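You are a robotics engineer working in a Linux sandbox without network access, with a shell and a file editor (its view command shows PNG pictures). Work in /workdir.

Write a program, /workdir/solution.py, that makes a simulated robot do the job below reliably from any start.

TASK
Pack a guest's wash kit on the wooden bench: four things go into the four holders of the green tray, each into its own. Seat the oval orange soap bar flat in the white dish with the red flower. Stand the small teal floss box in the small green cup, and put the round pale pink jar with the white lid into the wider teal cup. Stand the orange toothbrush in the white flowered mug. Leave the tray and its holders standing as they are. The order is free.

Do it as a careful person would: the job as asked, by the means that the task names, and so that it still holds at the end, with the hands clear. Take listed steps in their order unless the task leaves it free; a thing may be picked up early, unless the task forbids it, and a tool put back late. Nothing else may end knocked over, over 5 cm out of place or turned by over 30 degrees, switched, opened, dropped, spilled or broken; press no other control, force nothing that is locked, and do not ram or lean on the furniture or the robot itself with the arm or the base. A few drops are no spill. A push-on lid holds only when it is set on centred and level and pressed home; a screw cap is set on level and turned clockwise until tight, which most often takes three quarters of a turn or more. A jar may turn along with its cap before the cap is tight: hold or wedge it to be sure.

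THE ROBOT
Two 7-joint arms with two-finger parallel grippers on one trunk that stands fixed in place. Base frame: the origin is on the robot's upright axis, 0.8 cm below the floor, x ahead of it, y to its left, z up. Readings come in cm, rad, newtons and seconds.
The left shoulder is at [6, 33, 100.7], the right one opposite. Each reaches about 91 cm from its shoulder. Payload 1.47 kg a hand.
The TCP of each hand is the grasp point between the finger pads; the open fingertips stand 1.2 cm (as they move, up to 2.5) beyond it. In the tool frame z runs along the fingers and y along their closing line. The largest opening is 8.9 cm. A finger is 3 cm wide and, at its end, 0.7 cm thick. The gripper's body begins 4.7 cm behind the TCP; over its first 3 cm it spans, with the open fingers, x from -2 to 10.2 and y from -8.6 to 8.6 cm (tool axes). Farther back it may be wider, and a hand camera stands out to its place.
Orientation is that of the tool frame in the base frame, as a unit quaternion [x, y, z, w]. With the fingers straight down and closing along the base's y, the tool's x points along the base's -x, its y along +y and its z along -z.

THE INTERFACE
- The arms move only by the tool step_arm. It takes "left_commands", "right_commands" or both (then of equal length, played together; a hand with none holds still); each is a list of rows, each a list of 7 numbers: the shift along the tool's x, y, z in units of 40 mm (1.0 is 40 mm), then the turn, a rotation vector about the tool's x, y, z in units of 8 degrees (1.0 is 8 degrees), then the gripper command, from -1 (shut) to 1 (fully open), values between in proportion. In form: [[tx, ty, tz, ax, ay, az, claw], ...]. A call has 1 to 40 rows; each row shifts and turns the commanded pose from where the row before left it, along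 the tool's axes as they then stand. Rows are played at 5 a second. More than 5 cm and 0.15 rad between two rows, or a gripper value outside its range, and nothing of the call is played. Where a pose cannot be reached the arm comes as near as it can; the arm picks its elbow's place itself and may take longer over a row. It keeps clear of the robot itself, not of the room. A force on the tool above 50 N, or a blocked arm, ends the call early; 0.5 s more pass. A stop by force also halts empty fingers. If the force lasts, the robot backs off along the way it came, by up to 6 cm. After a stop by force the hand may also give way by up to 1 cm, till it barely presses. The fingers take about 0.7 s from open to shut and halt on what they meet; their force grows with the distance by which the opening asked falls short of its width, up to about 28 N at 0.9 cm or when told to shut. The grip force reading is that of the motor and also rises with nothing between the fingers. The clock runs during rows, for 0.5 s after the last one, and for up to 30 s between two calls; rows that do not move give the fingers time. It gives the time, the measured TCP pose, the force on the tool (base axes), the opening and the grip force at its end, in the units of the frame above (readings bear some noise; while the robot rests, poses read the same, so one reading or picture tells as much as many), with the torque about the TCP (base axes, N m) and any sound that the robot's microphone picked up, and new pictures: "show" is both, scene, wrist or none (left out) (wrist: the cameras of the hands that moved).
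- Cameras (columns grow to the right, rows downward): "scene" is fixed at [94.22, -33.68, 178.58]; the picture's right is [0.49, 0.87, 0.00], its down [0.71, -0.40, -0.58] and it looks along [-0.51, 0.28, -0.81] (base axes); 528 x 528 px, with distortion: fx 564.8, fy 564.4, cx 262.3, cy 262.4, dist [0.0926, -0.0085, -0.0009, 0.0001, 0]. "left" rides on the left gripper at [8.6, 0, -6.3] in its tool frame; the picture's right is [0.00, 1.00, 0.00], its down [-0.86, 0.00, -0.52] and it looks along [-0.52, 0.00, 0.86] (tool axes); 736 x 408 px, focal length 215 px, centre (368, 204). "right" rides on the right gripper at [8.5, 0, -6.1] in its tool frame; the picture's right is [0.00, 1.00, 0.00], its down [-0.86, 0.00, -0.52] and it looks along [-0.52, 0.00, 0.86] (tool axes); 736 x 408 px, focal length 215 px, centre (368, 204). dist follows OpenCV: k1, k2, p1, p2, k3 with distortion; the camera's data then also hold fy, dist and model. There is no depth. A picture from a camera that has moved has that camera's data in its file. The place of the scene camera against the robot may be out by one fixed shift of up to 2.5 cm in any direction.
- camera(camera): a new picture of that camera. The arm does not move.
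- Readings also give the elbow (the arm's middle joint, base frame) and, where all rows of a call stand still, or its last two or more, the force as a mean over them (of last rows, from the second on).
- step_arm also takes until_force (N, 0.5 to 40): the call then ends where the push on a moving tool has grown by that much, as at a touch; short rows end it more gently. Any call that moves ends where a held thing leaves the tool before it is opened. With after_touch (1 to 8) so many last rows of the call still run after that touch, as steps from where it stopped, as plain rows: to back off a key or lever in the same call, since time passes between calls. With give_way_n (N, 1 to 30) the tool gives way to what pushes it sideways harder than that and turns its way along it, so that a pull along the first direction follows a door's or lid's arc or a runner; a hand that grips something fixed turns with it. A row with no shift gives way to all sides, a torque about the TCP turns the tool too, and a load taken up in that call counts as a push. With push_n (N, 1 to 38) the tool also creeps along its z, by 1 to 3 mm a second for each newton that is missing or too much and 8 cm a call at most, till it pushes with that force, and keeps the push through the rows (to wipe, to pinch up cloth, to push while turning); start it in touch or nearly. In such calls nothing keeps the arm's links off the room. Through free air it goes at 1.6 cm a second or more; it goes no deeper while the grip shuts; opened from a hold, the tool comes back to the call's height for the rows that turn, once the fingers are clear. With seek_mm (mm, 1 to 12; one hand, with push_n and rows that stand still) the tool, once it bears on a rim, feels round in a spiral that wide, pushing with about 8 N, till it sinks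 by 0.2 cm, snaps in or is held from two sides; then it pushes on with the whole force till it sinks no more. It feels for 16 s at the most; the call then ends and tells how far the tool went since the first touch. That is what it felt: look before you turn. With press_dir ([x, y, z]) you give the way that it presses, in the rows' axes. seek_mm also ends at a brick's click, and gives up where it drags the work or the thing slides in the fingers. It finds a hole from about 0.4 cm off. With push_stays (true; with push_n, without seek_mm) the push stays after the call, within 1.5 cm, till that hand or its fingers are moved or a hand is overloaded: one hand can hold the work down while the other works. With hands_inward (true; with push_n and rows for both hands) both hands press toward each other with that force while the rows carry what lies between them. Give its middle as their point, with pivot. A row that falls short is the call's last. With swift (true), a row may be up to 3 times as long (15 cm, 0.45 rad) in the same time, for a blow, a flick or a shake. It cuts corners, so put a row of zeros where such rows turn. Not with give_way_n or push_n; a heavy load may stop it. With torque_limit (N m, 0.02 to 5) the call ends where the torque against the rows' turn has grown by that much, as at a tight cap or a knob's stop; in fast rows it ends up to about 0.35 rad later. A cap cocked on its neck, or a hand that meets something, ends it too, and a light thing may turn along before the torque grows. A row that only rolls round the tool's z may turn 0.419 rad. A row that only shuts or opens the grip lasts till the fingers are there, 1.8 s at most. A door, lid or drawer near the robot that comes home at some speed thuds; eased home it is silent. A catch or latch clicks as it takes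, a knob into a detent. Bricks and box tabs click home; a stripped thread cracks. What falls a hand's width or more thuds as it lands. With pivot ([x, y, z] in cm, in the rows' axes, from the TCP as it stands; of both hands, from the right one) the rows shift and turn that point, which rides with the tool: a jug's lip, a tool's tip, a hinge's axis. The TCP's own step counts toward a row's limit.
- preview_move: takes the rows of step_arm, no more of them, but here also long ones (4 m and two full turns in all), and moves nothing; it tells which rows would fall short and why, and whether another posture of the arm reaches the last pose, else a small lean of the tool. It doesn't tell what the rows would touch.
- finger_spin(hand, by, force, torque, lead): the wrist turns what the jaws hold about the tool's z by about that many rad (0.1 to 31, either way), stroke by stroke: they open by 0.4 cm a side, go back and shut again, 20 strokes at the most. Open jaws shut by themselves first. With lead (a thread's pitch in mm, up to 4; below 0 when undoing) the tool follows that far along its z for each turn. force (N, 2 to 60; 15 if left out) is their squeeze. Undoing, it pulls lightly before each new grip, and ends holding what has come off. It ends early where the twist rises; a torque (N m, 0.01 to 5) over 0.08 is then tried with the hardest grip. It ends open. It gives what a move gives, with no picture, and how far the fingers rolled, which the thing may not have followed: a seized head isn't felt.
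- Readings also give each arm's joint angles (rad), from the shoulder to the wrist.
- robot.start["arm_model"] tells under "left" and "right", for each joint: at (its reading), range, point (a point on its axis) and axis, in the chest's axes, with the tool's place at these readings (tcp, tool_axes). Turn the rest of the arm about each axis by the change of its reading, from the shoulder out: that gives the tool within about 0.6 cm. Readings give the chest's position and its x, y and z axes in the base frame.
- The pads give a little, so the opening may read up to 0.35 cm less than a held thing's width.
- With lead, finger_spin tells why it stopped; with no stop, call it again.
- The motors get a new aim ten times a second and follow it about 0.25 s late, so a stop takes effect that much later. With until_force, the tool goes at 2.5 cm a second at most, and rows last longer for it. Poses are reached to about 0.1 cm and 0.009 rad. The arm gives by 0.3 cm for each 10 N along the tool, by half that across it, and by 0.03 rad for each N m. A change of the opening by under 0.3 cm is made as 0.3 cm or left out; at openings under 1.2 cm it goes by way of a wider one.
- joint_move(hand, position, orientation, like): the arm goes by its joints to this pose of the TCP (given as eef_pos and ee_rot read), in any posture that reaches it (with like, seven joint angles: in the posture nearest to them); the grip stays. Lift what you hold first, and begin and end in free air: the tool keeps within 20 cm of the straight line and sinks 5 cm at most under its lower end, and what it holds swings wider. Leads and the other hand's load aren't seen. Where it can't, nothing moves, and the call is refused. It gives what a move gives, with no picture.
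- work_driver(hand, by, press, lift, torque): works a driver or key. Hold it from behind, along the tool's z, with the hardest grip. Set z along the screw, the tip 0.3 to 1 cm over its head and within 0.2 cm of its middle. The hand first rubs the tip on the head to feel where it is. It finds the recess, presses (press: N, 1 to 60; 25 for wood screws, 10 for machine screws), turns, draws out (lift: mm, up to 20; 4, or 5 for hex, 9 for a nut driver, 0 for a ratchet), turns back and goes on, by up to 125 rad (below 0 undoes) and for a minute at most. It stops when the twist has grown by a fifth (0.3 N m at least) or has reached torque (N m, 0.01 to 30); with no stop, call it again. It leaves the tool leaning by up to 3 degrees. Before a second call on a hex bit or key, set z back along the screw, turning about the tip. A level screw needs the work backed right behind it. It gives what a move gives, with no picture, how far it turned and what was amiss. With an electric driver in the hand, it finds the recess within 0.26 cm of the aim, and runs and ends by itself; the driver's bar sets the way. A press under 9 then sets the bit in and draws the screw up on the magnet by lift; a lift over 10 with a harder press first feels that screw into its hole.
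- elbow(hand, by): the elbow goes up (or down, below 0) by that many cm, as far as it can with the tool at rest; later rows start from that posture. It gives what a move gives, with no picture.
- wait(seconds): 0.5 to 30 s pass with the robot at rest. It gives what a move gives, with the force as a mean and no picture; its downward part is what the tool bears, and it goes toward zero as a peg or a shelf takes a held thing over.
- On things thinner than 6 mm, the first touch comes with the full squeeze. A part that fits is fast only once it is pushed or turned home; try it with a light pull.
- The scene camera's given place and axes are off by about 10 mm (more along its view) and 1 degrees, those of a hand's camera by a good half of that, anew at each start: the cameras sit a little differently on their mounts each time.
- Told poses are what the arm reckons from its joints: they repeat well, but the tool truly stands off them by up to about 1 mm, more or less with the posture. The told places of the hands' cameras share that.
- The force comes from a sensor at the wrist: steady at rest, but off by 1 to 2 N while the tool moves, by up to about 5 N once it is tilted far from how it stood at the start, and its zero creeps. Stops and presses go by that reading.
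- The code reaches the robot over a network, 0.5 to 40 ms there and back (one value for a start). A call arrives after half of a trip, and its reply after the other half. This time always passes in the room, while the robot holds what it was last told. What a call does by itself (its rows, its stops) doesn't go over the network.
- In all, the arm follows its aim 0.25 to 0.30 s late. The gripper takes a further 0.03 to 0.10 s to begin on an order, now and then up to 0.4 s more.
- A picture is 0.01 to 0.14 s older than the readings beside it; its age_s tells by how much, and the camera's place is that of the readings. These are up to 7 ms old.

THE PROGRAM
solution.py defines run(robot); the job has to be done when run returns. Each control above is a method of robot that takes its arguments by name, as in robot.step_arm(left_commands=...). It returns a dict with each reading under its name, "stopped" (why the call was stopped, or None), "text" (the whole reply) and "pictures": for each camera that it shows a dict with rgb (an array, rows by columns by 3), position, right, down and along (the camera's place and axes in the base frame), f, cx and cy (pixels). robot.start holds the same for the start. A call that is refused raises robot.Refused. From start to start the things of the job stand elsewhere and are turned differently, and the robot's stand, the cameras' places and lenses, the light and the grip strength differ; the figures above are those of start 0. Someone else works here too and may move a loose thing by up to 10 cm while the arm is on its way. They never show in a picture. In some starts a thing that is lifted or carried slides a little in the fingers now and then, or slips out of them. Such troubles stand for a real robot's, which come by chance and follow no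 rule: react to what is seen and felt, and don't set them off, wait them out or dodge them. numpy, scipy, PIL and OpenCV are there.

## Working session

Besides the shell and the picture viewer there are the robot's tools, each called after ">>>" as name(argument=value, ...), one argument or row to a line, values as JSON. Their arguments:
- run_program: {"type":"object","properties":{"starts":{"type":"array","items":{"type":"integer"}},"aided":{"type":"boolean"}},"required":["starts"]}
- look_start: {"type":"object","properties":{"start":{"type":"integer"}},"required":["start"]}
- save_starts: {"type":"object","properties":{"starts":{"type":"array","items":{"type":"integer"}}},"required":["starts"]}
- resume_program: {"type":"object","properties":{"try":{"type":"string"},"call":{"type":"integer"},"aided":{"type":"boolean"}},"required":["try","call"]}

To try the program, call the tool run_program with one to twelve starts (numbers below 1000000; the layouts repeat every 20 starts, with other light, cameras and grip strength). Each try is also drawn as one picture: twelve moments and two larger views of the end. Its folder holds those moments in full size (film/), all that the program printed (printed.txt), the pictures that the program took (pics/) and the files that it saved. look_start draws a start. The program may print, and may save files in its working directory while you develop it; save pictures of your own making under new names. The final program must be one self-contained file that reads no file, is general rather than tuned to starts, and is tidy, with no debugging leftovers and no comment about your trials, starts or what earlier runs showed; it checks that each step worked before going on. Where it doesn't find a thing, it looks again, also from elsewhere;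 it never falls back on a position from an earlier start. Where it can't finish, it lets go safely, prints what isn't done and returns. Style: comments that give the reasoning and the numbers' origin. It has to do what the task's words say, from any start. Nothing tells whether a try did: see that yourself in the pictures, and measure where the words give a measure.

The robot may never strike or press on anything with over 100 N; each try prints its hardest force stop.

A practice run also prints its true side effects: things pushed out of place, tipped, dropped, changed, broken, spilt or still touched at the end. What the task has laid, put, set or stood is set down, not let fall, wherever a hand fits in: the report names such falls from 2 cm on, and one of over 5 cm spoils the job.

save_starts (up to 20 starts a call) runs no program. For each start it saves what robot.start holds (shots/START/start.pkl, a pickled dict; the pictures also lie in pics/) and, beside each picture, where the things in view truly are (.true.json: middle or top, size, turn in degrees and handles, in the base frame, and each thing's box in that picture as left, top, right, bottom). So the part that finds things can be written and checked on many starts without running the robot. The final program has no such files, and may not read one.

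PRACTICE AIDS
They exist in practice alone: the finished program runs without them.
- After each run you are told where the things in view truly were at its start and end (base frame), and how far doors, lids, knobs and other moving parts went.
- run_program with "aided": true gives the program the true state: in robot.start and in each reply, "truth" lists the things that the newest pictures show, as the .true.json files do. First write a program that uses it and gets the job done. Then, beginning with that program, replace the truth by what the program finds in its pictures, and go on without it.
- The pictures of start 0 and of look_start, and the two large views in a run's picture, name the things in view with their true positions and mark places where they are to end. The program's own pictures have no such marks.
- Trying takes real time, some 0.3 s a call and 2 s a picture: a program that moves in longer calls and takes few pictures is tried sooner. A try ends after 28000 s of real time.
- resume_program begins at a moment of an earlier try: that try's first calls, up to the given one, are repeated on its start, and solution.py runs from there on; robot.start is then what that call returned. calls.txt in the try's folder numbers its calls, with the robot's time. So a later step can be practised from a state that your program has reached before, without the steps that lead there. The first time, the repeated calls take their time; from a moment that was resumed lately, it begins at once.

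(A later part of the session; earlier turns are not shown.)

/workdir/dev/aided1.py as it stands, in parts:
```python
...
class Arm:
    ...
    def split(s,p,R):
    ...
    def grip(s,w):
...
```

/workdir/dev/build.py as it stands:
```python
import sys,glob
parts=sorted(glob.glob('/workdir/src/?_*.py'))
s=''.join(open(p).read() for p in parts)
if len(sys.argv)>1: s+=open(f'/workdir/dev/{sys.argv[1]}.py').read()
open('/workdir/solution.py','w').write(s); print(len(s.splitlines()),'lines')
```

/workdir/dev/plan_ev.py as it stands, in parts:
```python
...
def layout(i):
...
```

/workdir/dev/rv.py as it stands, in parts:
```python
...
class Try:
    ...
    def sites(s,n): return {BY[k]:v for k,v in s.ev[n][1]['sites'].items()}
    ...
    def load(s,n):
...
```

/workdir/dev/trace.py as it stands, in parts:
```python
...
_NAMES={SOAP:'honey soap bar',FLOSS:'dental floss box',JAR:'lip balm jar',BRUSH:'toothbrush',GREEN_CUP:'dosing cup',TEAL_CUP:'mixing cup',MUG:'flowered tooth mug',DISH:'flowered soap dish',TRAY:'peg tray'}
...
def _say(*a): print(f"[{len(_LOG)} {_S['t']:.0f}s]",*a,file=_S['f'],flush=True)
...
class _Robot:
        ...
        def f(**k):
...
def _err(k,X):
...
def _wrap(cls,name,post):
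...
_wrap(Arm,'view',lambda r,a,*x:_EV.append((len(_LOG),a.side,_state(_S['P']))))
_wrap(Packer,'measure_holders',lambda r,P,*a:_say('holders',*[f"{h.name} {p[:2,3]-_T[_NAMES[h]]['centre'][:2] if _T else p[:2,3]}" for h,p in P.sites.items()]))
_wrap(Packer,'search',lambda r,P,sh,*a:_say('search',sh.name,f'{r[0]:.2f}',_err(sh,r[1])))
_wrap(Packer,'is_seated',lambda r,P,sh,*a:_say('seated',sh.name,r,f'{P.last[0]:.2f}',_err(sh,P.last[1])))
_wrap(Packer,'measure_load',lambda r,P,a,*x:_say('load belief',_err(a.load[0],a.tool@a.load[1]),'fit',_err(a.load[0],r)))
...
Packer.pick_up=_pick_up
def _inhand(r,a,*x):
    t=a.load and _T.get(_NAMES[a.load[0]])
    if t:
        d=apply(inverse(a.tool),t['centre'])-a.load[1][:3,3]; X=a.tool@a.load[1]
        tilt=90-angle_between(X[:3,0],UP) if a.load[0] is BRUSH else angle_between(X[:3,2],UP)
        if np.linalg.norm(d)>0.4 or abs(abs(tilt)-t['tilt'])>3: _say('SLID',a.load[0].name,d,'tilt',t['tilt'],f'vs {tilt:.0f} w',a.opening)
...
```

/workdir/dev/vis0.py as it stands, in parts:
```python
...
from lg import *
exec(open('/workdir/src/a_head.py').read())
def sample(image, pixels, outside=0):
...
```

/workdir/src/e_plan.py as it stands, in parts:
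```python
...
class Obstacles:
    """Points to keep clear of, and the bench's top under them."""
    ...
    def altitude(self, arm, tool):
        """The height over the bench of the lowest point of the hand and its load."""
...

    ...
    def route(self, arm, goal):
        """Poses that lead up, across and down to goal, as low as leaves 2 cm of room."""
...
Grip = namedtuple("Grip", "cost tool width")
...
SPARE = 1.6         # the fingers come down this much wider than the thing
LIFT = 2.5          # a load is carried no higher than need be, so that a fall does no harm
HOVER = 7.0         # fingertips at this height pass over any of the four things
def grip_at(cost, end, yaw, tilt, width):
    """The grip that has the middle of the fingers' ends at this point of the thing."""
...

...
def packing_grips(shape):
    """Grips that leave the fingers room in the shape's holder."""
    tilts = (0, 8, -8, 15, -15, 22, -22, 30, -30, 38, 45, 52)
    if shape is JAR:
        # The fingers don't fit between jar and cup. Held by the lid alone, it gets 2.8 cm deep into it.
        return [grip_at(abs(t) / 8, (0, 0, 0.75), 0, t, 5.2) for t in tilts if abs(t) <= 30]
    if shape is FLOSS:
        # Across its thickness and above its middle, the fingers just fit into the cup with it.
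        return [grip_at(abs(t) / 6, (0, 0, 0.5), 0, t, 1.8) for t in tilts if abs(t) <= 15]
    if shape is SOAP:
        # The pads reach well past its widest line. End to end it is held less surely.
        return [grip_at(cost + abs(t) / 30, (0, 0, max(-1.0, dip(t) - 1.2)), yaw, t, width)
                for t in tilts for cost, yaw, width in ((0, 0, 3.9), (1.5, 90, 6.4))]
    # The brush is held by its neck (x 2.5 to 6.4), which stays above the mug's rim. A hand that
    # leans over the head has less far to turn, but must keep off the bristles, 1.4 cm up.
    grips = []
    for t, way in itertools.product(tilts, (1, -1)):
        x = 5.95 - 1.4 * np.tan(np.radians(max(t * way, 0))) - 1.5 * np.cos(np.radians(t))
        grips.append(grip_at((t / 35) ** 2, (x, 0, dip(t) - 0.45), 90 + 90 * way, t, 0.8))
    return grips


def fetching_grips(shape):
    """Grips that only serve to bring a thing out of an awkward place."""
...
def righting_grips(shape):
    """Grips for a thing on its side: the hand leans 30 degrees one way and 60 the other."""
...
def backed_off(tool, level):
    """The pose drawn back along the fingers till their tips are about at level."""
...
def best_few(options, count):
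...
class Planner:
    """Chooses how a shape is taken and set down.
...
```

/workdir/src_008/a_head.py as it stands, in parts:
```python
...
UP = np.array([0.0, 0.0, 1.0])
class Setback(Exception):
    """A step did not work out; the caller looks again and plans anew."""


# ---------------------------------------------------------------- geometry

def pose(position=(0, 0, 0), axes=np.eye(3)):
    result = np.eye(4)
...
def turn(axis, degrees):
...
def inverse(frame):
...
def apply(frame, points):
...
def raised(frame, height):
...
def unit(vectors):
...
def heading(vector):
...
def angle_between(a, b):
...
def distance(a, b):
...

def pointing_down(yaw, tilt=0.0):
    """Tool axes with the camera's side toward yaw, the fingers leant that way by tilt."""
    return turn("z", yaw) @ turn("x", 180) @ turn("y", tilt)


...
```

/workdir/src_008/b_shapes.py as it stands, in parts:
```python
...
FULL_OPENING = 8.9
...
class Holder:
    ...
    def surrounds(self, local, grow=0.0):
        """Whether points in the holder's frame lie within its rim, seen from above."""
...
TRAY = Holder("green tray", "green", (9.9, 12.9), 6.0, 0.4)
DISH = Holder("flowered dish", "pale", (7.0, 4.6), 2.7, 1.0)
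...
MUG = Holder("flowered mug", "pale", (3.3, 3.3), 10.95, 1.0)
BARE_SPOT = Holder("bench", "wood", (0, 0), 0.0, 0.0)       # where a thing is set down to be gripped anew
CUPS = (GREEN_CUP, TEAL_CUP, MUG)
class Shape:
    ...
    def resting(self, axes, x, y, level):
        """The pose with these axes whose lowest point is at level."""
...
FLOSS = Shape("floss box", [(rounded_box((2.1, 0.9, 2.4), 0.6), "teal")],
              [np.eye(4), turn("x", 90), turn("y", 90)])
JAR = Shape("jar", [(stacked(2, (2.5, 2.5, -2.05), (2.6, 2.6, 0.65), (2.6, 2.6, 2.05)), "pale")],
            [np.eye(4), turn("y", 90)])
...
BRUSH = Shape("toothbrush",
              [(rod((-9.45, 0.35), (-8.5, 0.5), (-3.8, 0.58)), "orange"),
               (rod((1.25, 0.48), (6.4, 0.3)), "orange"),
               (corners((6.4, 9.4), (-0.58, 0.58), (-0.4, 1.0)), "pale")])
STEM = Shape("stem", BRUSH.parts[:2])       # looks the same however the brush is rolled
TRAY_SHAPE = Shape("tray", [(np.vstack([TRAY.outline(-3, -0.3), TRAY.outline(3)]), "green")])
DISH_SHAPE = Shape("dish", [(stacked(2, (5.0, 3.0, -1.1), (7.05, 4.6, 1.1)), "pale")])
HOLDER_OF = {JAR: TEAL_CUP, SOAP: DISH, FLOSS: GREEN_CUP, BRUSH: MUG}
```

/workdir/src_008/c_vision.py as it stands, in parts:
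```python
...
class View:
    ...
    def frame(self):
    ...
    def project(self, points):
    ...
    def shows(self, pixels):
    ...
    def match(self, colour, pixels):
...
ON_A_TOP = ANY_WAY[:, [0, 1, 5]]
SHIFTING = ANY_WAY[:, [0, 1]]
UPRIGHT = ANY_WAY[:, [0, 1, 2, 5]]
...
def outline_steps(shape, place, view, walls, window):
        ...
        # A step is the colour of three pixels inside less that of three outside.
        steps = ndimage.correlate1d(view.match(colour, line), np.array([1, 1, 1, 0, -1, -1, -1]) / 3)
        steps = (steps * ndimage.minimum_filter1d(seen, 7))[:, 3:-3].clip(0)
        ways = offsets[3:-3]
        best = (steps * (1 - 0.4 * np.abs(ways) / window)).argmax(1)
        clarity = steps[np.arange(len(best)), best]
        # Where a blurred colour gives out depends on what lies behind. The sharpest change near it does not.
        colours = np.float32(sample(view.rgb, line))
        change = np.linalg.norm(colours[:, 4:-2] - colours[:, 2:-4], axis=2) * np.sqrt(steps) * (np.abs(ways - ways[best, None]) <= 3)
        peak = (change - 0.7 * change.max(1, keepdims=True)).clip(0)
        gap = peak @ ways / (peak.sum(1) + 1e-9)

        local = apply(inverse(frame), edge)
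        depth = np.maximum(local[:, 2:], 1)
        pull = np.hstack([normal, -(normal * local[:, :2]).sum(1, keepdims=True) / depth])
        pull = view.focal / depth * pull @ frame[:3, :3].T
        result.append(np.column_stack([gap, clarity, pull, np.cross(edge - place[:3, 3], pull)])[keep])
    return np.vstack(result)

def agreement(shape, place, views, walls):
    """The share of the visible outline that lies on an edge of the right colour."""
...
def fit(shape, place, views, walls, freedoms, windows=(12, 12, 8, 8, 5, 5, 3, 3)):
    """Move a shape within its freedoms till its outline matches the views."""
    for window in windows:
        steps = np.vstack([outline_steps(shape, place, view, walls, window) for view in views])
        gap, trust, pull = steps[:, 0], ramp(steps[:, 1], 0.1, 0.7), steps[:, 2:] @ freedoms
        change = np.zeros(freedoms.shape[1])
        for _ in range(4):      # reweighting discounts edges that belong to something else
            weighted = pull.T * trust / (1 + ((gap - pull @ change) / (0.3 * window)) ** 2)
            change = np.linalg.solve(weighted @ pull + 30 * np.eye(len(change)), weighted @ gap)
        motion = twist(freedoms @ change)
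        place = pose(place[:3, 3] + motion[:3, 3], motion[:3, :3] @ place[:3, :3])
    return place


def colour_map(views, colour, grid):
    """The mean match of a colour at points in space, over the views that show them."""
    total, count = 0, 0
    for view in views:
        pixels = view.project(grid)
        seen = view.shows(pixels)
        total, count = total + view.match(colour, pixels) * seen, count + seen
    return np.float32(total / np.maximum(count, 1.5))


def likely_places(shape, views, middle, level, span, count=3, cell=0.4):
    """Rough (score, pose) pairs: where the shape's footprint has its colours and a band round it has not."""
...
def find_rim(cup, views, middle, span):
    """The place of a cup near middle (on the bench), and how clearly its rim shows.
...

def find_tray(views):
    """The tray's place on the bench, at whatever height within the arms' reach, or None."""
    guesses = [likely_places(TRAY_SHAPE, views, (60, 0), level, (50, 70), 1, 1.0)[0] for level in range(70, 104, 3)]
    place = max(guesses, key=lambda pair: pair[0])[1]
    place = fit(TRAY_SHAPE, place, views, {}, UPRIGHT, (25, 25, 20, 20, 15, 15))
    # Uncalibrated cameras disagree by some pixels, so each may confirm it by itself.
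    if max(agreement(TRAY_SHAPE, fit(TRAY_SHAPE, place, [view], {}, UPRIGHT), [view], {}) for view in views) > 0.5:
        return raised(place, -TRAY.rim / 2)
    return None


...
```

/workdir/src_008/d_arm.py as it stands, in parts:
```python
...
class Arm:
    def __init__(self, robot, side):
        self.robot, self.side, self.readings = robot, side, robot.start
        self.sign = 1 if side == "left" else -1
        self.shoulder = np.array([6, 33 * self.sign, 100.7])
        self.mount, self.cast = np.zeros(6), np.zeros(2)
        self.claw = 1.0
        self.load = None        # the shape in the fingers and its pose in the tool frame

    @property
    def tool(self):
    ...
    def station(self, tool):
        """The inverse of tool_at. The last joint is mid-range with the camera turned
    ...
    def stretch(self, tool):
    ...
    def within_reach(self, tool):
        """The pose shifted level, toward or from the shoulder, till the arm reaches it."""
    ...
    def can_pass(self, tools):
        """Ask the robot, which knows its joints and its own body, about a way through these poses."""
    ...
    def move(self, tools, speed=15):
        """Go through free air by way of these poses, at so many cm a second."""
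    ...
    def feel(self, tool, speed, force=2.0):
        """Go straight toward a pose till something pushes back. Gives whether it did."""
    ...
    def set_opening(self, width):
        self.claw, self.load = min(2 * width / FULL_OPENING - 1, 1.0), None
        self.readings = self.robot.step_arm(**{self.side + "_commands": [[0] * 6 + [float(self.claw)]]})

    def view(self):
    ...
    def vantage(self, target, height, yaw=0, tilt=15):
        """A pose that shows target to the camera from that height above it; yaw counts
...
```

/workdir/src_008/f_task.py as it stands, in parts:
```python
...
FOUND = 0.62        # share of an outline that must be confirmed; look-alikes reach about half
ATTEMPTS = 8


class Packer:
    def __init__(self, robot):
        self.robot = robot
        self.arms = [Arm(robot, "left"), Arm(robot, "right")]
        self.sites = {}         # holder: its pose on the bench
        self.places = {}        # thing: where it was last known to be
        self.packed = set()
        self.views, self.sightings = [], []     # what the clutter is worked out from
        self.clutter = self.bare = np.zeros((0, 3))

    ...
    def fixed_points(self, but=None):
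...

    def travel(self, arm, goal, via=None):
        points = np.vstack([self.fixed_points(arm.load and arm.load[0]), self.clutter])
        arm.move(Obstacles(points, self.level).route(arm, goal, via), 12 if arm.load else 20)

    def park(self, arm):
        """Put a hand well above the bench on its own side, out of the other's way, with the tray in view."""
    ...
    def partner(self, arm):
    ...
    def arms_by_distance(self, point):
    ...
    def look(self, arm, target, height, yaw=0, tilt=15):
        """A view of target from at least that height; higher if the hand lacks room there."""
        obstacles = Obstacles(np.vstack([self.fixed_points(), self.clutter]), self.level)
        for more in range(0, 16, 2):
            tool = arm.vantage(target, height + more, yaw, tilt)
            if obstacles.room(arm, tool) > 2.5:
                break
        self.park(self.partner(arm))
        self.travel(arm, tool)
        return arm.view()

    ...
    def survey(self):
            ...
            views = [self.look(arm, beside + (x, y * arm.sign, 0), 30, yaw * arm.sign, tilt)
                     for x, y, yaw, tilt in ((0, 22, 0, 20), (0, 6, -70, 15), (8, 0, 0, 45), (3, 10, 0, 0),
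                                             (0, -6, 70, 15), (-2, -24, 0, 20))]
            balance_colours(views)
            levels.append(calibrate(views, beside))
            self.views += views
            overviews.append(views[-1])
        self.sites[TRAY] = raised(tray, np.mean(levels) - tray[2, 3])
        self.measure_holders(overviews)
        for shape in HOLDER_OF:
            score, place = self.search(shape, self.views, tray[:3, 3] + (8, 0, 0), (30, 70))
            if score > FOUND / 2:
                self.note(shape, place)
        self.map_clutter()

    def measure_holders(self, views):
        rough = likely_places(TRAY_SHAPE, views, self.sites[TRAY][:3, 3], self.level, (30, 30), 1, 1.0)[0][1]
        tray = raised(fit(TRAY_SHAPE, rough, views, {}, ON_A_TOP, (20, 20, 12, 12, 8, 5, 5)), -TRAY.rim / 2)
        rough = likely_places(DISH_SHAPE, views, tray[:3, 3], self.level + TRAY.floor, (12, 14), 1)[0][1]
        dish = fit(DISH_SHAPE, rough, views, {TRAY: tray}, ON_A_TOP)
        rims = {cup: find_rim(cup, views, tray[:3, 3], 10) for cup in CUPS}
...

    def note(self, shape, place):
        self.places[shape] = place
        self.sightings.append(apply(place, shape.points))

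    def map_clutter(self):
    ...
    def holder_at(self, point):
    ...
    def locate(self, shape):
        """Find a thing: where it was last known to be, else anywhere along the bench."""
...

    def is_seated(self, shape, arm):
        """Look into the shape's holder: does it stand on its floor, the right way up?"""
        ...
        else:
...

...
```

```bash
cd /workdir && python - <<'E'
s=open('src/c_vision.py').read()
s=s.replace('''        change = np.linalg.norm(colours[:, 4:-2] - colours[:, 2:-4], axis=2) * np.sqrt(steps) * (np.abs(ways - ways[best, None]) <= 3)
''','''        change = np.linalg.norm(colours[:, 4:-2] - colours[:, 2:-4], axis=2)
        change = change * np.sqrt(steps) * (np.abs(ways - ways[best, None]) <= 3)
''')
s=s.replace('''def colour_map(views''','''def corrected(shape, believed, fitted, views, walls):
    """The fitted pose if the views clearly favour it, else the believed one."""
    old, new = (agreement(shape, place, views, walls) for place in (believed, fitted))
    return fitted if new > max(old + 0.12, 0.5) else believed


def colour_map(views''')
s=s.replace('''def find_tray(views):''','''def streak(view, points, colour):
    """How well rows of points follow a line of that colour which is under 2 cm wide."""
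    aside = unit(np.cross(points[..., -1:, :] - points[..., :1, :], points - view.frame[:3, 3]))
    on, left, right = (view.match(colour, view.project(points + way * aside)) for way in (0, 1, -1))
    return ((on - np.minimum(left, right)) * view.shows(view.project(points))).mean(-1)


def find_seated(shape, views, sites):
    """How well the views confirm that the shape stands on its holder's floor, and its pose there."""
    holder = HOLDER_OF[shape]
    if shape is BRUSH:
        # It spans the mug from floor to rim, which makes it lean by about 25 degrees. Only the
        # neck is well lit, and one of the views may see that end on.
        places = [sites[MUG] @ turn("z", yaw) @ pose((-2.2, 0, MUG.floor)) @ turn("y", lean - 90) @ pose((9.45, 0, 0))
                  for yaw in range(0, 360, 3) for lean in range(21, 29)]
        necks = np.array([apply(place, np.linspace((2.2, 0, 0), (6, 0, 0), 10)) for place in places])
        scores = np.sort([streak(view, necks, "orange") for view in views], axis=0)[-2:].mean(0)
        return scores.max(), places[scores.argmax()]
    guesses = [sites[holder] @ shape.resting(turn("z", yaw), 0, 0, holder.floor) for yaw in range(0, 180, 30)]
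    fits = [fit(shape, guess, views, sites, UPRIGHT) for guess in guesses]
    score, place = best_of([(agreement(shape, place, views, sites), place) for place in fits])
    offset = place[:3, 3] - guesses[0][:3, 3]
    return score * (abs(offset[2]) < 1.0 and np.linalg.norm(offset) < 2.5), place


def find_tray(views):''')
s=s.replace('''    place = max(guesses, key=lambda pair: pair[0])[1]
    place = fit(TRAY_SHAPE, place,''','''    place = fit(TRAY_SHAPE, best_of(guesses)[1],''')
open('src/c_vision.py','w').write(s)

s=open('src/a_head.py').read()
s=s.replace('''def pointing_down(''','''def best_of(options):
    """The option, a tuple that begins with its score, that scores most."""
    return max(options, key=lambda option: option[0])


def pointing_down(''')
s=s.replace('''plans anew."""
''','''plans anew."""


class DeadEnd(Setback):
    """Trying the same again at once would not help."""
''')
open('src/a_head.py','w').write(s)

s=open('src/d_arm.py').read()
s=s.replace('''        self.load = None        # the shape in the fingers and its pose in the tool frame
''','''        self.load = None        # the shape in the fingers and its pose in the tool frame
        self.slipped = False
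''')
s=s.replace('''                self.load = None
                raise Setback("it slipped''','''                self.slipped = True
                raise Setback("it slipped''')
s=s.replace('''        self.claw, self.load = min(2 * width / FULL_OPENING - 1, 1.0), None
''','''        self.claw, self.load, self.slipped = min(2 * width / FULL_OPENING - 1, 1.0), None, False
''')
open('src/d_arm.py','w').write(s)

s=open('src/f_task.py').read()
a=s.index('    def measure_holders'); b=s.index('    def note(')
s=s[:a]+'''    def fit_tray(self, views):
        rough = likely_places(TRAY_SHAPE, views, self.sites[TRAY][:3, 3], self.level, (30, 30), 1, 1.0)[0][1]
        return fit(TRAY_SHAPE, rough, views, {}, ON_A_TOP, (20, 20, 12, 12, 8, 5, 5))

    def measure_holders(self, views, afresh=False):
        """Take over the sites that the views show clearly, unless they differ only by noise."""
        def offer(holder, place, clear):
            place = raised(place, self.level - place[2, 3])
            if clear and (afresh or distance(place, self.sites[holder]) > 0.35):
                self.sites[holder] = place

        tray = self.fit_tray(views)
        offer(TRAY, tray, agreement(TRAY_SHAPE, tray, views, {}) > 0.55)
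        middle, walls = self.sites[TRAY][:3, 3], {TRAY: self.sites[TRAY]}
        rough = likely_places(DISH_SHAPE, views, middle, self.level + TRAY.floor, (12, 14), 1)[0][1]
        dish = fit(DISH_SHAPE, rough, views, walls, ON_A_TOP)
        offer(DISH, dish, agreement(DISH_SHAPE, dish, views, walls) > 0.5)
        for cup in CUPS:        # a rim scores 0.5 or more, anything else about 0.1
            site, score = find_rim(cup, views, middle, 10)
            offer(cup, site, score > 0.28)

'''+s[b:]
s=s.replace("self.measure_holders(overviews)\n","self.measure_holders(overviews, afresh=True)\n        if not set(HOLDER_OF.values()) <= set(self.sites):\n            raise Setback(\"not all holders can be made out\")\n")
s=s.replace('''    def travel(self, arm, goal, via=None):
        points = np.vstack([self.fixed_points(arm.load and arm.load[0]), self.clutter])
        arm.move(Obstacles(points, self.level).route(arm, goal, via), 12 if arm.load else 20)
''','''    def obstacles(self, arm):
        return Obstacles(np.vstack([self.fixed_points(arm.load and arm.load[0]), self.clutter]), self.level)

    def travel(self, arm, goal):
        arm.move(self.obstacles(arm).route(arm, goal), 10 if arm.load else 20)
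''')
s=s.replace('''        obstacles = Obstacles(np.vstack([self.fixed_points(), self.clutter]), self.level)
        for more in range(0, 16, 2):
            tool = arm.vantage(target, height + more, yaw, tilt)
            if obstacles.room(arm, tool) > 2.5:''','''        for more in range(0, 16, 2):
            tool = arm.vantage(target, height + more, yaw, tilt)
            if self.obstacles(arm).room(arm, tool) > 2.5:''')
s=s.replace("        self.packed = set()\n","        self.packed = set()\n        self.failures = []      # tool poses at which a step did not work out\n")
s=s.replace("ATTEMPTS = 8\n","EASY = 8.0          # a plan in the open costs 2 to 6\nATTEMPTS = 8\n")
a=s.index('    def is_seated')
s=s[:a]+'''    def is_seated(self, shape):
        """Look into the shape's holder, if it can be there. The holders are measured again on the way."""
        point = self.sites[HOLDER_OF[shape]][:3, 3]
        if shape in self.places and np.linalg.norm(self.places[shape][:2, 3] - point[:2]) > 10:
            return False
        # A second look is taken from higher up and, to see past a glint, from farther apart.
        for height, apart in ((36, 14), (40, 20)) if shape is BRUSH else ((27, 5), (32, 9)):
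            arm = self.arms_by_distance(point)[0]
            aside = unit(np.cross(UP, point - arm.shoulder)) * apart * arm.sign
            views = [self.look(arm, point + way * aside, height, 0, 22) for way in ((-1, 0, 1) if shape is BRUSH else (-1, 1))]
            self.measure_holders(views)
            score, place = find_seated(shape, views, self.sites)
            if score > FOUND:
                self.note(shape, place)
                return True
        return False

    # ------------------------------------------------------------ choosing a way

    def planner(self, shape):
        return Planner(shape, Obstacles(self.fixed_points(shape), self.level), Obstacles(self.clutter, self.level),
                       self.failures)

    def bare_spots(self, shape, arm, near):
        """Two roomy spots of the bench within the arm's easy reach, not far from a point."""
        spots = self.bare[::5]
        room = cKDTree(np.vstack([self.fixed_points(shape), self.clutter])[:, :2]).query(spots[:, :2])[0]
        # Far enough from the bench's edge, nearly all of the 154 square cm within 7 cm is bare.
        inland = cKDTree(self.bare).query_ball_point(spots, 7, return_length=True) / 154
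        reach = np.linalg.norm((spots - arm.shoulder)[:, :2], axis=1)
        cost = (np.linalg.norm(spots - near, axis=1) / 4 + 3 * (13 - room).clip(0) + 60 * (0.9 - inland).clip(0)
                + (np.abs(reach - 52) - 8).clip(0) + (-spots[:, 1] * arm.sign).clip(0))
        for _ in range(2):
            spot = spots[cost.argmin()]
            yield pose(spot)
            cost[np.linalg.norm(spots - spot, axis=1) < 8] = np.inf

    def plans(self, shape, place, detour):
        """Yield ways to move a thing, the easiest first: into its holder or, at the
        further cost of a detour, to a bare spot where it can be gripped anew."""
        planner, home = self.planner(shape), HOLDER_OF[shape]
        direct = best_few(planner.plans(self.arms, place, packing_grips(shape), home, self.sites[home]), 16)
        yield from (plan for plan in direct if plan.cost < EASY)
        others = [plan for plan in direct if plan.cost >= EASY]
        fallen = shape is not BRUSH and abs(place[2, 2]) < 0.9
        grips = fetching_grips(shape) + (righting_grips(shape) if fallen else [])
        for arm in self.arms:
            for spot in self.bare_spots(shape, arm, place[:3, 3]):
                plans = planner.plans([arm], place, grips, BARE_SPOT, spot, (0, 17, -17, 32, -32))
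                others += [plan._replace(cost=plan.cost + detour) for plan in best_few(plans, 10)]
        yield from best_few(others, 30)

    # ------------------------------------------------------------ moving a thing

    def transfer(self, shape, place, detour):
        """Move a thing by the easiest plan that the arm can follow. Gives where to."""
        self.map_clutter()
        for plan in self.plans(shape, place, detour):
            self.park(self.partner(plan.arm))
            if plan.arm.can_pass(plan.pick.way + plan.ending.way):
                self.pick_up(plan.arm, shape, place, plan.grip, plan.pick)
                self.carry(plan.arm, plan.ending)
                self.set_down(plan.arm, plan.grip, plan.ending)
                return plan.ending.holder
        raise DeadEnd("no grip reaches it")

    def confirm(self, arm, shape, place, leeway):
        """Check from where the hand is that the thing is still in its place. Gives its small offset."""
        views = [arm.view()]
        seen = fit(shape, place, views, self.sites, SHIFTING)
        if agreement(shape, seen, views, self.sites) < FOUND * 0.7 or distance(seen, place) > leeway:
            raise Setback("it is no longer where it was seen")
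        return seen @ inverse(place)

    def pick_up(self, arm, shape, place, grip, pick):
        arm.set_opening(pick.opening)
        self.travel(arm, pick.way[0])
        offset = self.confirm(arm, shape, place, 0.7)
        hover, tool, _ = (offset @ each for each in pick.way)
        arm.move([hover])
        if arm.feel(tool @ pose(-UP), 2.5, 3.0) or arm.feel(tool, 1.0):
            blocked = distance(arm.tool, tool) > 0.4
            arm.move([arm.tool @ pose(-UP * 0.1)])
            if blocked:
                self.failures.append(tool)
                raise Setback("the fingers met something on their way down")
        self.confirm(arm, shape, offset @ place, 1.2)

        arm.set_opening(0)
        # The pads give by up to 0.35 cm.
        if not -0.5 < arm.opening - grip.width < 0.45:
            self.failures.append(tool)
            raise Setback("the fingers did not close on it as planned")
        arm.load = shape, inverse(arm.tool) @ offset @ pick.source
        arm.move([raised(arm.tool, LIFT)], 6)

    def carry(self, arm, ending):
        """Stay low up to the tray's side and come in from there, so that the load
        never hangs over another holder, nor high up by the bench's edge."""
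        entry, tray = ending.way[0], self.sites[TRAY]
        here, there = apply(inverse(tray), [arm.tool[:3, 3], entry[:3, 3]])
        if ending.holder is not BARE_SPOT and abs(here[1]) > TRAY.half_axes[1]:
            gate = pose(tray[:3, 1] * (np.sign(here[1]) * (TRAY.half_axes[1] + 7) - there[1])) @ entry
            obstacles = self.obstacles(arm)
            low = raised(gate, LIFT - obstacles.altitude(arm, gate))
            self.travel(arm, arm.within_reach(low if obstacles.room(arm, low) > 1.5 else gate))
        self.travel(arm, entry)

    def measure_load(self, arm, views):
        """Find how the load sits. Between flat pads it can only slide and turn in their plane."""
        shape, held = arm.load
        model, believed, axes = STEM if shape is BRUSH else shape, arm.tool @ held, arm.tool[:3, [0, 2, 1]]
        fitted = fit(model, believed, views, {}, np.vstack([axes * (1, 1, 0), axes * (0, 0, 1)]))
        arm.load = shape, inverse(arm.tool) @ corrected(model, believed, fitted, views, {})

    def ending_as_held(self, arm, holder, site):
        """The way to set the load down as it now sits in the fingers, with the least turn of the hand."""
        shape, held = arm.load
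        endings = self.planner(shape).endings(arm, Grip(0, inverse(held), arm.opening), holder, site)
        turned = (each._replace(cost=each.cost + 3 * np.abs(each.way[0] - arm.tool)[:3, :3].max()) for each in endings)
        return next((ending for ending in best_few(turned, 6) if arm.can_pass(ending.way)), None)

    def lower(self, arm, ending):
        """Lower the load till it is borne, and let go. Gives False, back above, if that is not where it should be."""
        (shape, held), (entry, low) = arm.load, ending.way
        down = unit(low[:3, 3] - entry[:3, 3])
        self.travel(arm, entry)
        touched = arm.feel(pose(-1.2 * down) @ low, 2.5, 3.0) or arm.feel(pose(0.9 * down) @ low, 0.7, 1.5)
        if not touched or distance(arm.tool, low) > 1.4:
            self.failures.append(low)
            arm.move([entry], 6)
            return False
        self.places[shape] = arm.tool @ held
        roomy = ending.holder in (MUG, BARE_SPOT)
        arm.set_opening(arm.opening + (SPARE if roomy else 0.55))
        clear = backed_off(arm.tool, self.level + max(ending.holder.rim + 2, HOVER))
        arm.move([arm.within_reach(clear @ pose(-UP * 3 * (ending.holder is MUG)))], 6)
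        return True

    def set_down(self, arm, grip, ending):
        holder, site = ending.holder, ending.site
        for _ in range(2):
            views = [arm.view(), self.partner(arm).view()]
            believed = raised(self.sites[TRAY], TRAY.rim / 2)
            if distance(corrected(TRAY_SHAPE, believed, self.fit_tray(views[1:]), views[1:], {}), believed) > 1.5:
                raise Setback("the tray has been moved")
            self.measure_load(arm, views)
            ending = self.ending_as_held(arm, holder, site)
            if ending is None:
                raise Setback("it has turned too far in the fingers")
            if self.lower(arm, ending):
                return
        raise Setback(f"it did not come to rest in the {holder.name}")

    def put_back(self, arm):
        """Set the load down on the bench: as it belongs if that can be done, else as it hangs."""
        shape, held = arm.load
        spots = list(self.bare_spots(shape, arm, arm.tool[:3, 3]))
        for spot in spots:
            ending = self.ending_as_held(arm, BARE_SPOT, spot)
            if ending and self.lower(arm, ending):
                return
        above = pose([*spots[0][:2, 3], arm.tool[2, 3] + LIFT - self.obstacles(arm).altitude(arm, arm.tool)], arm.tool[:3, :3])
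        self.travel(arm, arm.within_reach(above))
        arm.feel(raised(arm.tool, -2 * LIFT), 1.5)
        self.places[shape] = arm.tool @ held
        arm.set_opening(arm.opening + SPARE)

    def recover(self):
        """After a setback, get both hands empty and clear, and check on the holders."""
        for arm in self.arms:
            if arm.slipped:     # the search for it starts under the hand
                shape, held = arm.load
                self.places[shape] = shape.resting(np.eye(4), *(arm.tool @ held)[:2, 3], self.level)
            elif arm.load:
                self.put_back(arm)
                self.measure_holders([self.look(arm, self.sites[TRAY][:3, 3] + (0, y, 0), 32) for y in (-6, 6)])
            if arm.claw == -1:
                arm.set_opening(arm.opening + 1)
            if self.obstacles(arm).room(arm, arm.tool) < 1.5:
                height = MUG.rim + 2 if self.holder_at(arm.tool[:3, 3]) is not BARE_SPOT else HOVER
                arm.move([arm.within_reach(backed_off(arm.tool, self.level + height))], 6)

    def pack(self, shape):
        """See to it that a thing is in its holder. Gives whether anything had to be handled."""
        self.packed.discard(shape)
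        handled, detour = False, 3
        for attempt in range(ATTEMPTS + 1):
            try:
                if self.is_seated(shape):
                    self.packed.add(shape)
                if shape in self.packed or attempt == ATTEMPTS:
                    break
                holder = self.transfer(shape, self.locate(shape), detour)
                # One detour is not followed by another while there is any direct way.
                handled, detour = True, 100 if holder is BARE_SPOT else 3
            except DeadEnd as trouble:
                print(f"The {shape.name}: {trouble}.")
                break
            except (Setback, self.robot.Refused) as trouble:
                print(f"The {shape.name}: {trouble}.")
                handled, detour = True, 3
                self.recover()
        return handled


def run(robot):
    packer = Packer(robot)
    packer.survey()
    # Handling one thing may upset another, so the last round only looks.
    for _ in range(3):
        if not any([packer.pack(shape) for shape in HOLDER_OF]):
            break
    for arm in packer.arms:
        packer.park(arm)
    print("Not packed:", [shape.name for shape in HOLDER_OF if shape not in packer.packed])
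'''
s=s.replace('''                return place
        return None

    def is_seated''','''                return place
        raise DeadEnd("it is nowhere to be seen")

    def is_seated''')
s=s.replace("self.set_down(plan.arm, plan.grip, plan.ending)","self.set_down(plan.arm, plan.ending.holder, plan.ending.site)").replace('''    def set_down(self, arm, grip, ending):
        holder, site = ending.holder, ending.site
''','''    def set_down(self, arm, holder, site):
''')
open('src/f_task.py','w').write(s)
E
cat > dev/mc.py <<'E'
from plan_ev import *
CL=pickle.load(open('/workdir/dev/clutters.pkl','rb'))
def scene(i):
    P=layout(i); c,b=CL[i%len(CL)]; tr=P.sites[TRAY]; P.clutter=apply(tr,c); P.bare=apply(tr,b); return P
def desc(p):
    if p is None: return 'NONE'
    a=p.arm; o=f'{"F" if p.ending.holder is BARE_SPOT else ""}{a.side[0]} {p.cost:.1f} w{p.grip.width:.1f}'
    for t in (p.pick.way[1],p.ending.way[1]):
        s=a.station(t); o+=f' ({s[5]-heading(t[:3,3]-a.shoulder):.0f},{np.degrees(np.arcsin(t[2,0])):.0f},{a.stretch(t):.0f})'
    return o
if __name__=='__main__':
  mode=sys.argv[1]; rng=np.random.default_rng(0); res={}
  for i in range(20):
    P=scene(i); o=f'{i}'; t=time.time(); tr=P.sites[TRAY]
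    for sh,h in HOLDER_OF.items():
        X0=P.places[sh]
        if mode=='plain': o+=' | '+desc(next(P.plans(sh,X0,3),None)); continue
        if mode=='fall' and sh not in (FLOSS,JAR): continue
        tree=cKDTree(np.vstack([P.fixed_points(sh),P.clutter])[:,:2])
        for k in range(int(sys.argv[2])):
            for _ in range(200):
                a=rng.uniform(0,6.28); d=rng.uniform(4,10)
                R=turn('z',rng.uniform(-25,25))@X0 if mode=='move' else turn('z',rng.uniform(0,360))@sh.rests[1]
                X=sh.resting(R,*(X0[:2,3]+d*np.array([np.cos(a),np.sin(a)])),P.level); q=apply(inverse(tr),X[:3,3])
                if tree.query(apply(X,sh.filling)[:,:2])[0].min()>1 and q[0]>-11 and not TRAY.surrounds(q): break
            p=next(P.plans(sh,X,3),None); kind='none' if p is None else ('fetch' if p.ending.holder is BARE_SPOT else 'direct')+('+' if p.cost>14 else '')
            res[sh.name,kind]=res.get((sh.name,kind),0)+1
            if p is None or p.cost>14: print(i,sh.name,X[:2,3].round(),'tray',q[:2].round(),'yaw',round(heading(X[:3,0 if mode=='move' else 2])),desc(p))
    if mode=='plain': print(o,f'{time.time()-t:.0f}s')
  print(sorted(res.items()))
E
cd dev && time python mc.py plain && time python mc.py move 8
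```

```text
0 | l 3.4 w5.2 (-6,0,44) (7,0,61) | l 3.6 w6.4 (61,0,43) (27,0,51) | r 3.0 w1.8 (-61,0,44) (12,0,46) | r 4.8 w0.8 (40,-15,47) (2,57,36) 1s
1 | l 2.8 w5.2 (5,0,40) (5,0,56) | l 3.4 w6.4 (-15,0,34) (25,0,45) | Fr 4.2 w1.8 (-31,30,49) (1,30,37) | r 5.2 w0.8 (36,15,40) (105,-57,55) 2s
2 | l 4.8 w5.2 (-9,15,44) (19,15,60) | l 3.4 w6.4 (-5,0,54) (23,0,57) | r 3.9 w1.8 (22,0,48) (19,0,61) | r 5.3 w0.8 (-112,-15,58) (7,57,52) 1s
3 | l 3.6 w5.2 (7,8,41) (21,8,58) | l 4.9 w6.4 (52,15,60) (26,15,45) | r 2.8 w1.8 (5,0,58) (14,0,53) | r 5.2 w0.8 (-33,8,36) (109,-64,56) 1s
4 | l 2.8 w5.2 (-33,0,41) (-5,0,58) | l 3.4 w6.4 (6,0,46) (31,0,48) | r 3.1 w1.8 (74,0,36) (14,0,45) | r 5.4 w0.8 (84,0,38) (4,72,34) 1s
5 | l 2.8 w5.2 (6,0,42) (5,0,58) | l 3.5 w6.4 (-36,0,53) (25,0,48) | r 2.8 w1.8 (-28,0,51) (9,0,48) | r 5.3 w0.8 (-117,-15,39) (-0,57,38) 1s
6 | l 3.7 w5.2 (5,8,43) (19,8,59) | l 8.0 w6.4 (-9,30,62) (23,30,40) | r 2.8 w1.8 (5,0,42) (13,0,52) | Fr 10.7 w1.1 (3,15,50) (0,15,46) 2s
7 | l 2.8 w5.2 (7,0,40) (7,0,56) | l 4.0 w6.4 (-39,0,56) (27,0,46) | r 2.9 w1.8 (28,0,56) (15,0,54) | r 5.3 w0.8 (98,-15,39) (-11,57,44) 1s
8 | l 2.8 w5.2 (-5,0,40) (-6,0,56) | l 6.0 w3.9 (-10,8,60) (-61,8,45) | r 2.9 w1.8 (48,0,36) (12,0,48) | r 4.7 w0.8 (-2,-15,54) (2,57,38) 1s
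9 | l 2.8 w5.2 (-6,0,37) (-6,0,54) | l 4.4 w6.4 (-134,0,54) (30,0,44) | r 3.1 w1.8 (-83,0,44) (12,0,48) | r 5.1 w0.8 (93,-15,39) (2,57,38) 1s
10 | l 4.0 w5.2 (-29,0,24) (3,0,42) | l 3.9 w6.4 (87,0,30) (43,0,33) | r 7.0 w1.8 (46,-8,24) (42,-8,37) | r 6.8 w0.8 (-155,-8,36) (98,-80,42) 1s
11 | l 2.8 w5.2 (4,0,43) (4,0,59) | l 3.4 w6.4 (-13,0,51) (23,0,48) | r 2.8 w1.8 (35,0,52) (12,0,54) | r 5.7 w0.8 (-22,-8,58) (-13,64,44) 1s
12 | l 2.8 w5.2 (6,0,41) (6,0,57) | l 3.4 w6.4 (-8,0,58) (25,0,47) | r 3.5 w1.8 (-110,0,59) (15,0,55) | r 5.0 w0.8 (-2,-8,58) (-11,64,45) 1s
13 | l 2.8 w5.2 (-4,0,35) (-4,0,52) | l 3.9 w6.4 (-90,0,56) (32,0,42) | r 3.0 w1.8 (59,0,54) (15,0,50) | r 5.2 w0.8 (-96,-15,39) (-10,57,40) 1s
14 | l 2.8 w5.2 (-7,0,33) (-5,0,50) | l 4.0 w6.4 (-11,0,54) (31,0,40) | r 3.0 w1.8 (-71,0,47) (8,0,45) | r 10.6 w0.8 (-148,-8,52) (104,-80,50) 4s
15 | l 3.8 w5.2 (-5,8,43) (22,8,59) | l 6.7 w6.4 (47,15,64) (27,15,47) | r 3.3 w1.8 (-101,0,57) (16,0,51) | r 4.8 w0.8 (22,-8,54) (5,64,40) 1s
16 | l 2.8 w5.2 (-34,0,41) (-5,0,58) | l 3.8 w6.4 (83,0,43) (30,0,48) | r 3.8 w1.8 (-75,0,46) (15,0,49) | r 5.2 w0.8 (-49,8,43) (-101,-64,56) 1s
17 | l 3.7 w5.2 (5,8,43) (18,8,59) | l 3.9 w6.4 (83,0,59) (22,0,52) | r 4.8 w1.8 (64,0,58) (10,0,49) | r 5.1 w0.8 (98,-15,34) (0,57,39) 1s
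18 | l 2.8 w5.2 (-6,0,40) (-7,0,57) | l 3.5 w6.4 (46,0,35) (29,0,47) | r 2.8 w1.8 (16,0,41) (14,0,49) | r 5.1 w0.8 (-28,15,43) (-102,-57,56) 1s
19 | l 2.9 w5.2 (6,0,44) (5,0,60) | l 3.6 w6.4 (-54,0,55) (24,0,49) | r 2.9 w1.8 (-57,0,41) (14,0,54) | r 5.2 w0.8 (20,8,58) (-12,80,42) 1s
[]
6 toothbrush [ 66. -16.] tray [  4. -17.] yaw -10 Fr 16.7 w0.9 (7,60,38) (-8,60,32)
[(('floss box', 'direct'), 147), (('floss box', 'fetch'), 13), (('jar', 'direct'), 160), (('soap bar', 'direct'), 156), (('soap bar', 'fetch'), 4), (('toothbrush', 'direct'), 155), (('toothbrush', 'fetch'), 4), (('toothbrush', 'fetch+'), 1)]
real	0m26.726s
user	0m26.764s
sys	0m0.065s

real	3m16.722s
user	3m16.194s
sys	0m0.070s
```

```bash
cd /workdir && python - <<'E'
s=open('src/e_plan.py').read()
s=s.replace('''        return [grip_at(abs(t) / 6, (0, 0, 0.5), 0, t, 1.8) for t in tilts if abs(t) <= 15]''','''        return [grip_at(cost + abs(t) / 6, (0, 0, z), 0, t, 1.8)
                for t in tilts if abs(t) <= 15 for cost, z in ((0, 0.5), (3, 1.1))]''')
open('src/e_plan.py','w').write(s)
s=open('dev/trace.py').read()
a=s.index("_wrap(Packer,'is_seated'"); b=s.index("def _inhand")
s=s[:a]+'''_fs=find_seated
def find_seated(sh,*a):
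    r=_fs(sh,*a); _say('seated',sh.name,f'{r[0]:.2f}',_err(sh,r[1])); return r
_co=corrected
def corrected(sh,b,f,V,w):
    r=_co(sh,b,f,V,w); k=BRUSH if sh is STEM else sh
    if sh is not TRAY_SHAPE: _say('load belief',f'{agreement(sh,b,V,w):.2f}',_err(k,b),'fit',f'{agreement(sh,f,V,w):.2f}',_err(k,f),f'turned {angle_between(b[:3,0],f[:3,0]):.0f} {angle_between(b[:3,2],f[:3,2]):.0f}','TAKEN' if r is f else '')
    return r
_conf=Packer.confirm
def _confirm(P,arm,sh,place,lee):
    global agreement
    ag=agreement
    def spy(s,X,*a):
        r=ag(s,X,*a); _say('confirm',sh.name,f'{r:.2f} shift {distance(X,place):.2f}',_err(sh,X)); return r
    agreement=spy
    try: return _conf(P,arm,sh,place,lee)
    finally: agreement=ag
Packer.confirm=_confirm
_pick=Packer.pick_up
def _pick_up(P,m,shape,place,grip,pick):
    t=pick.way[1]; _say('plan',shape.name,f'{m.side} {pick.cost:.1f} w{grip.width:.1f} ({m.station(t)[5]-heading(t[:3,3]-m.shoulder):.0f},{np.degrees(np.arcsin(t[2,0])):.0f},{m.stretch(t):.0f})')
    _pick(P,m,shape,place,grip,pick); _say('picked',m.opening,m.readings[m.side+'_finger_force'])
Packer.pick_up=_pick_up
def _lowered(r,P,m,e):
    t=e.way[1]; _say('lowered',r,e.holder.name,t[:2,3],f'({m.station(t)[5]-heading(t[:3,3]-m.shoulder):.0f},{np.degrees(np.arcsin(t[2,0])):.0f},{m.stretch(t):.0f}) short {_S["felt"][2,3]-t[2,3]:.2f}')
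_wrap(Packer,'lower',_lowered)
_wrap(Arm,'feel',lambda r,a,*x:_S.update(felt=a.tool))
'''+s[b:]
s=s.replace('''_wrap(Packer,'measure_holders',lambda r,P,*a:_say('holders',*[f"{h.name} {p[:2,3]-_T[_NAMES[h]]['centre'][:2] if _T else p[:2,3]}" for h,p in P.sites.items()]))''','''def _holders(r,P,*a):
    o=' '.join(f"{h.name.split()[-1]} {(p[:2,3]-_T[_NAMES[h]]['centre'][:2] if _T else p[:2,3]).round(1)}" for h,p in P.sites.items())
    if o!=_S.get('h'): _S['h']=o; _say('holders',o)
_wrap(Packer,'measure_holders',_holders)''')
open('dev/trace.py','w').write(s)
E
python dev/build.py trace
```

```text
1445 lines
```

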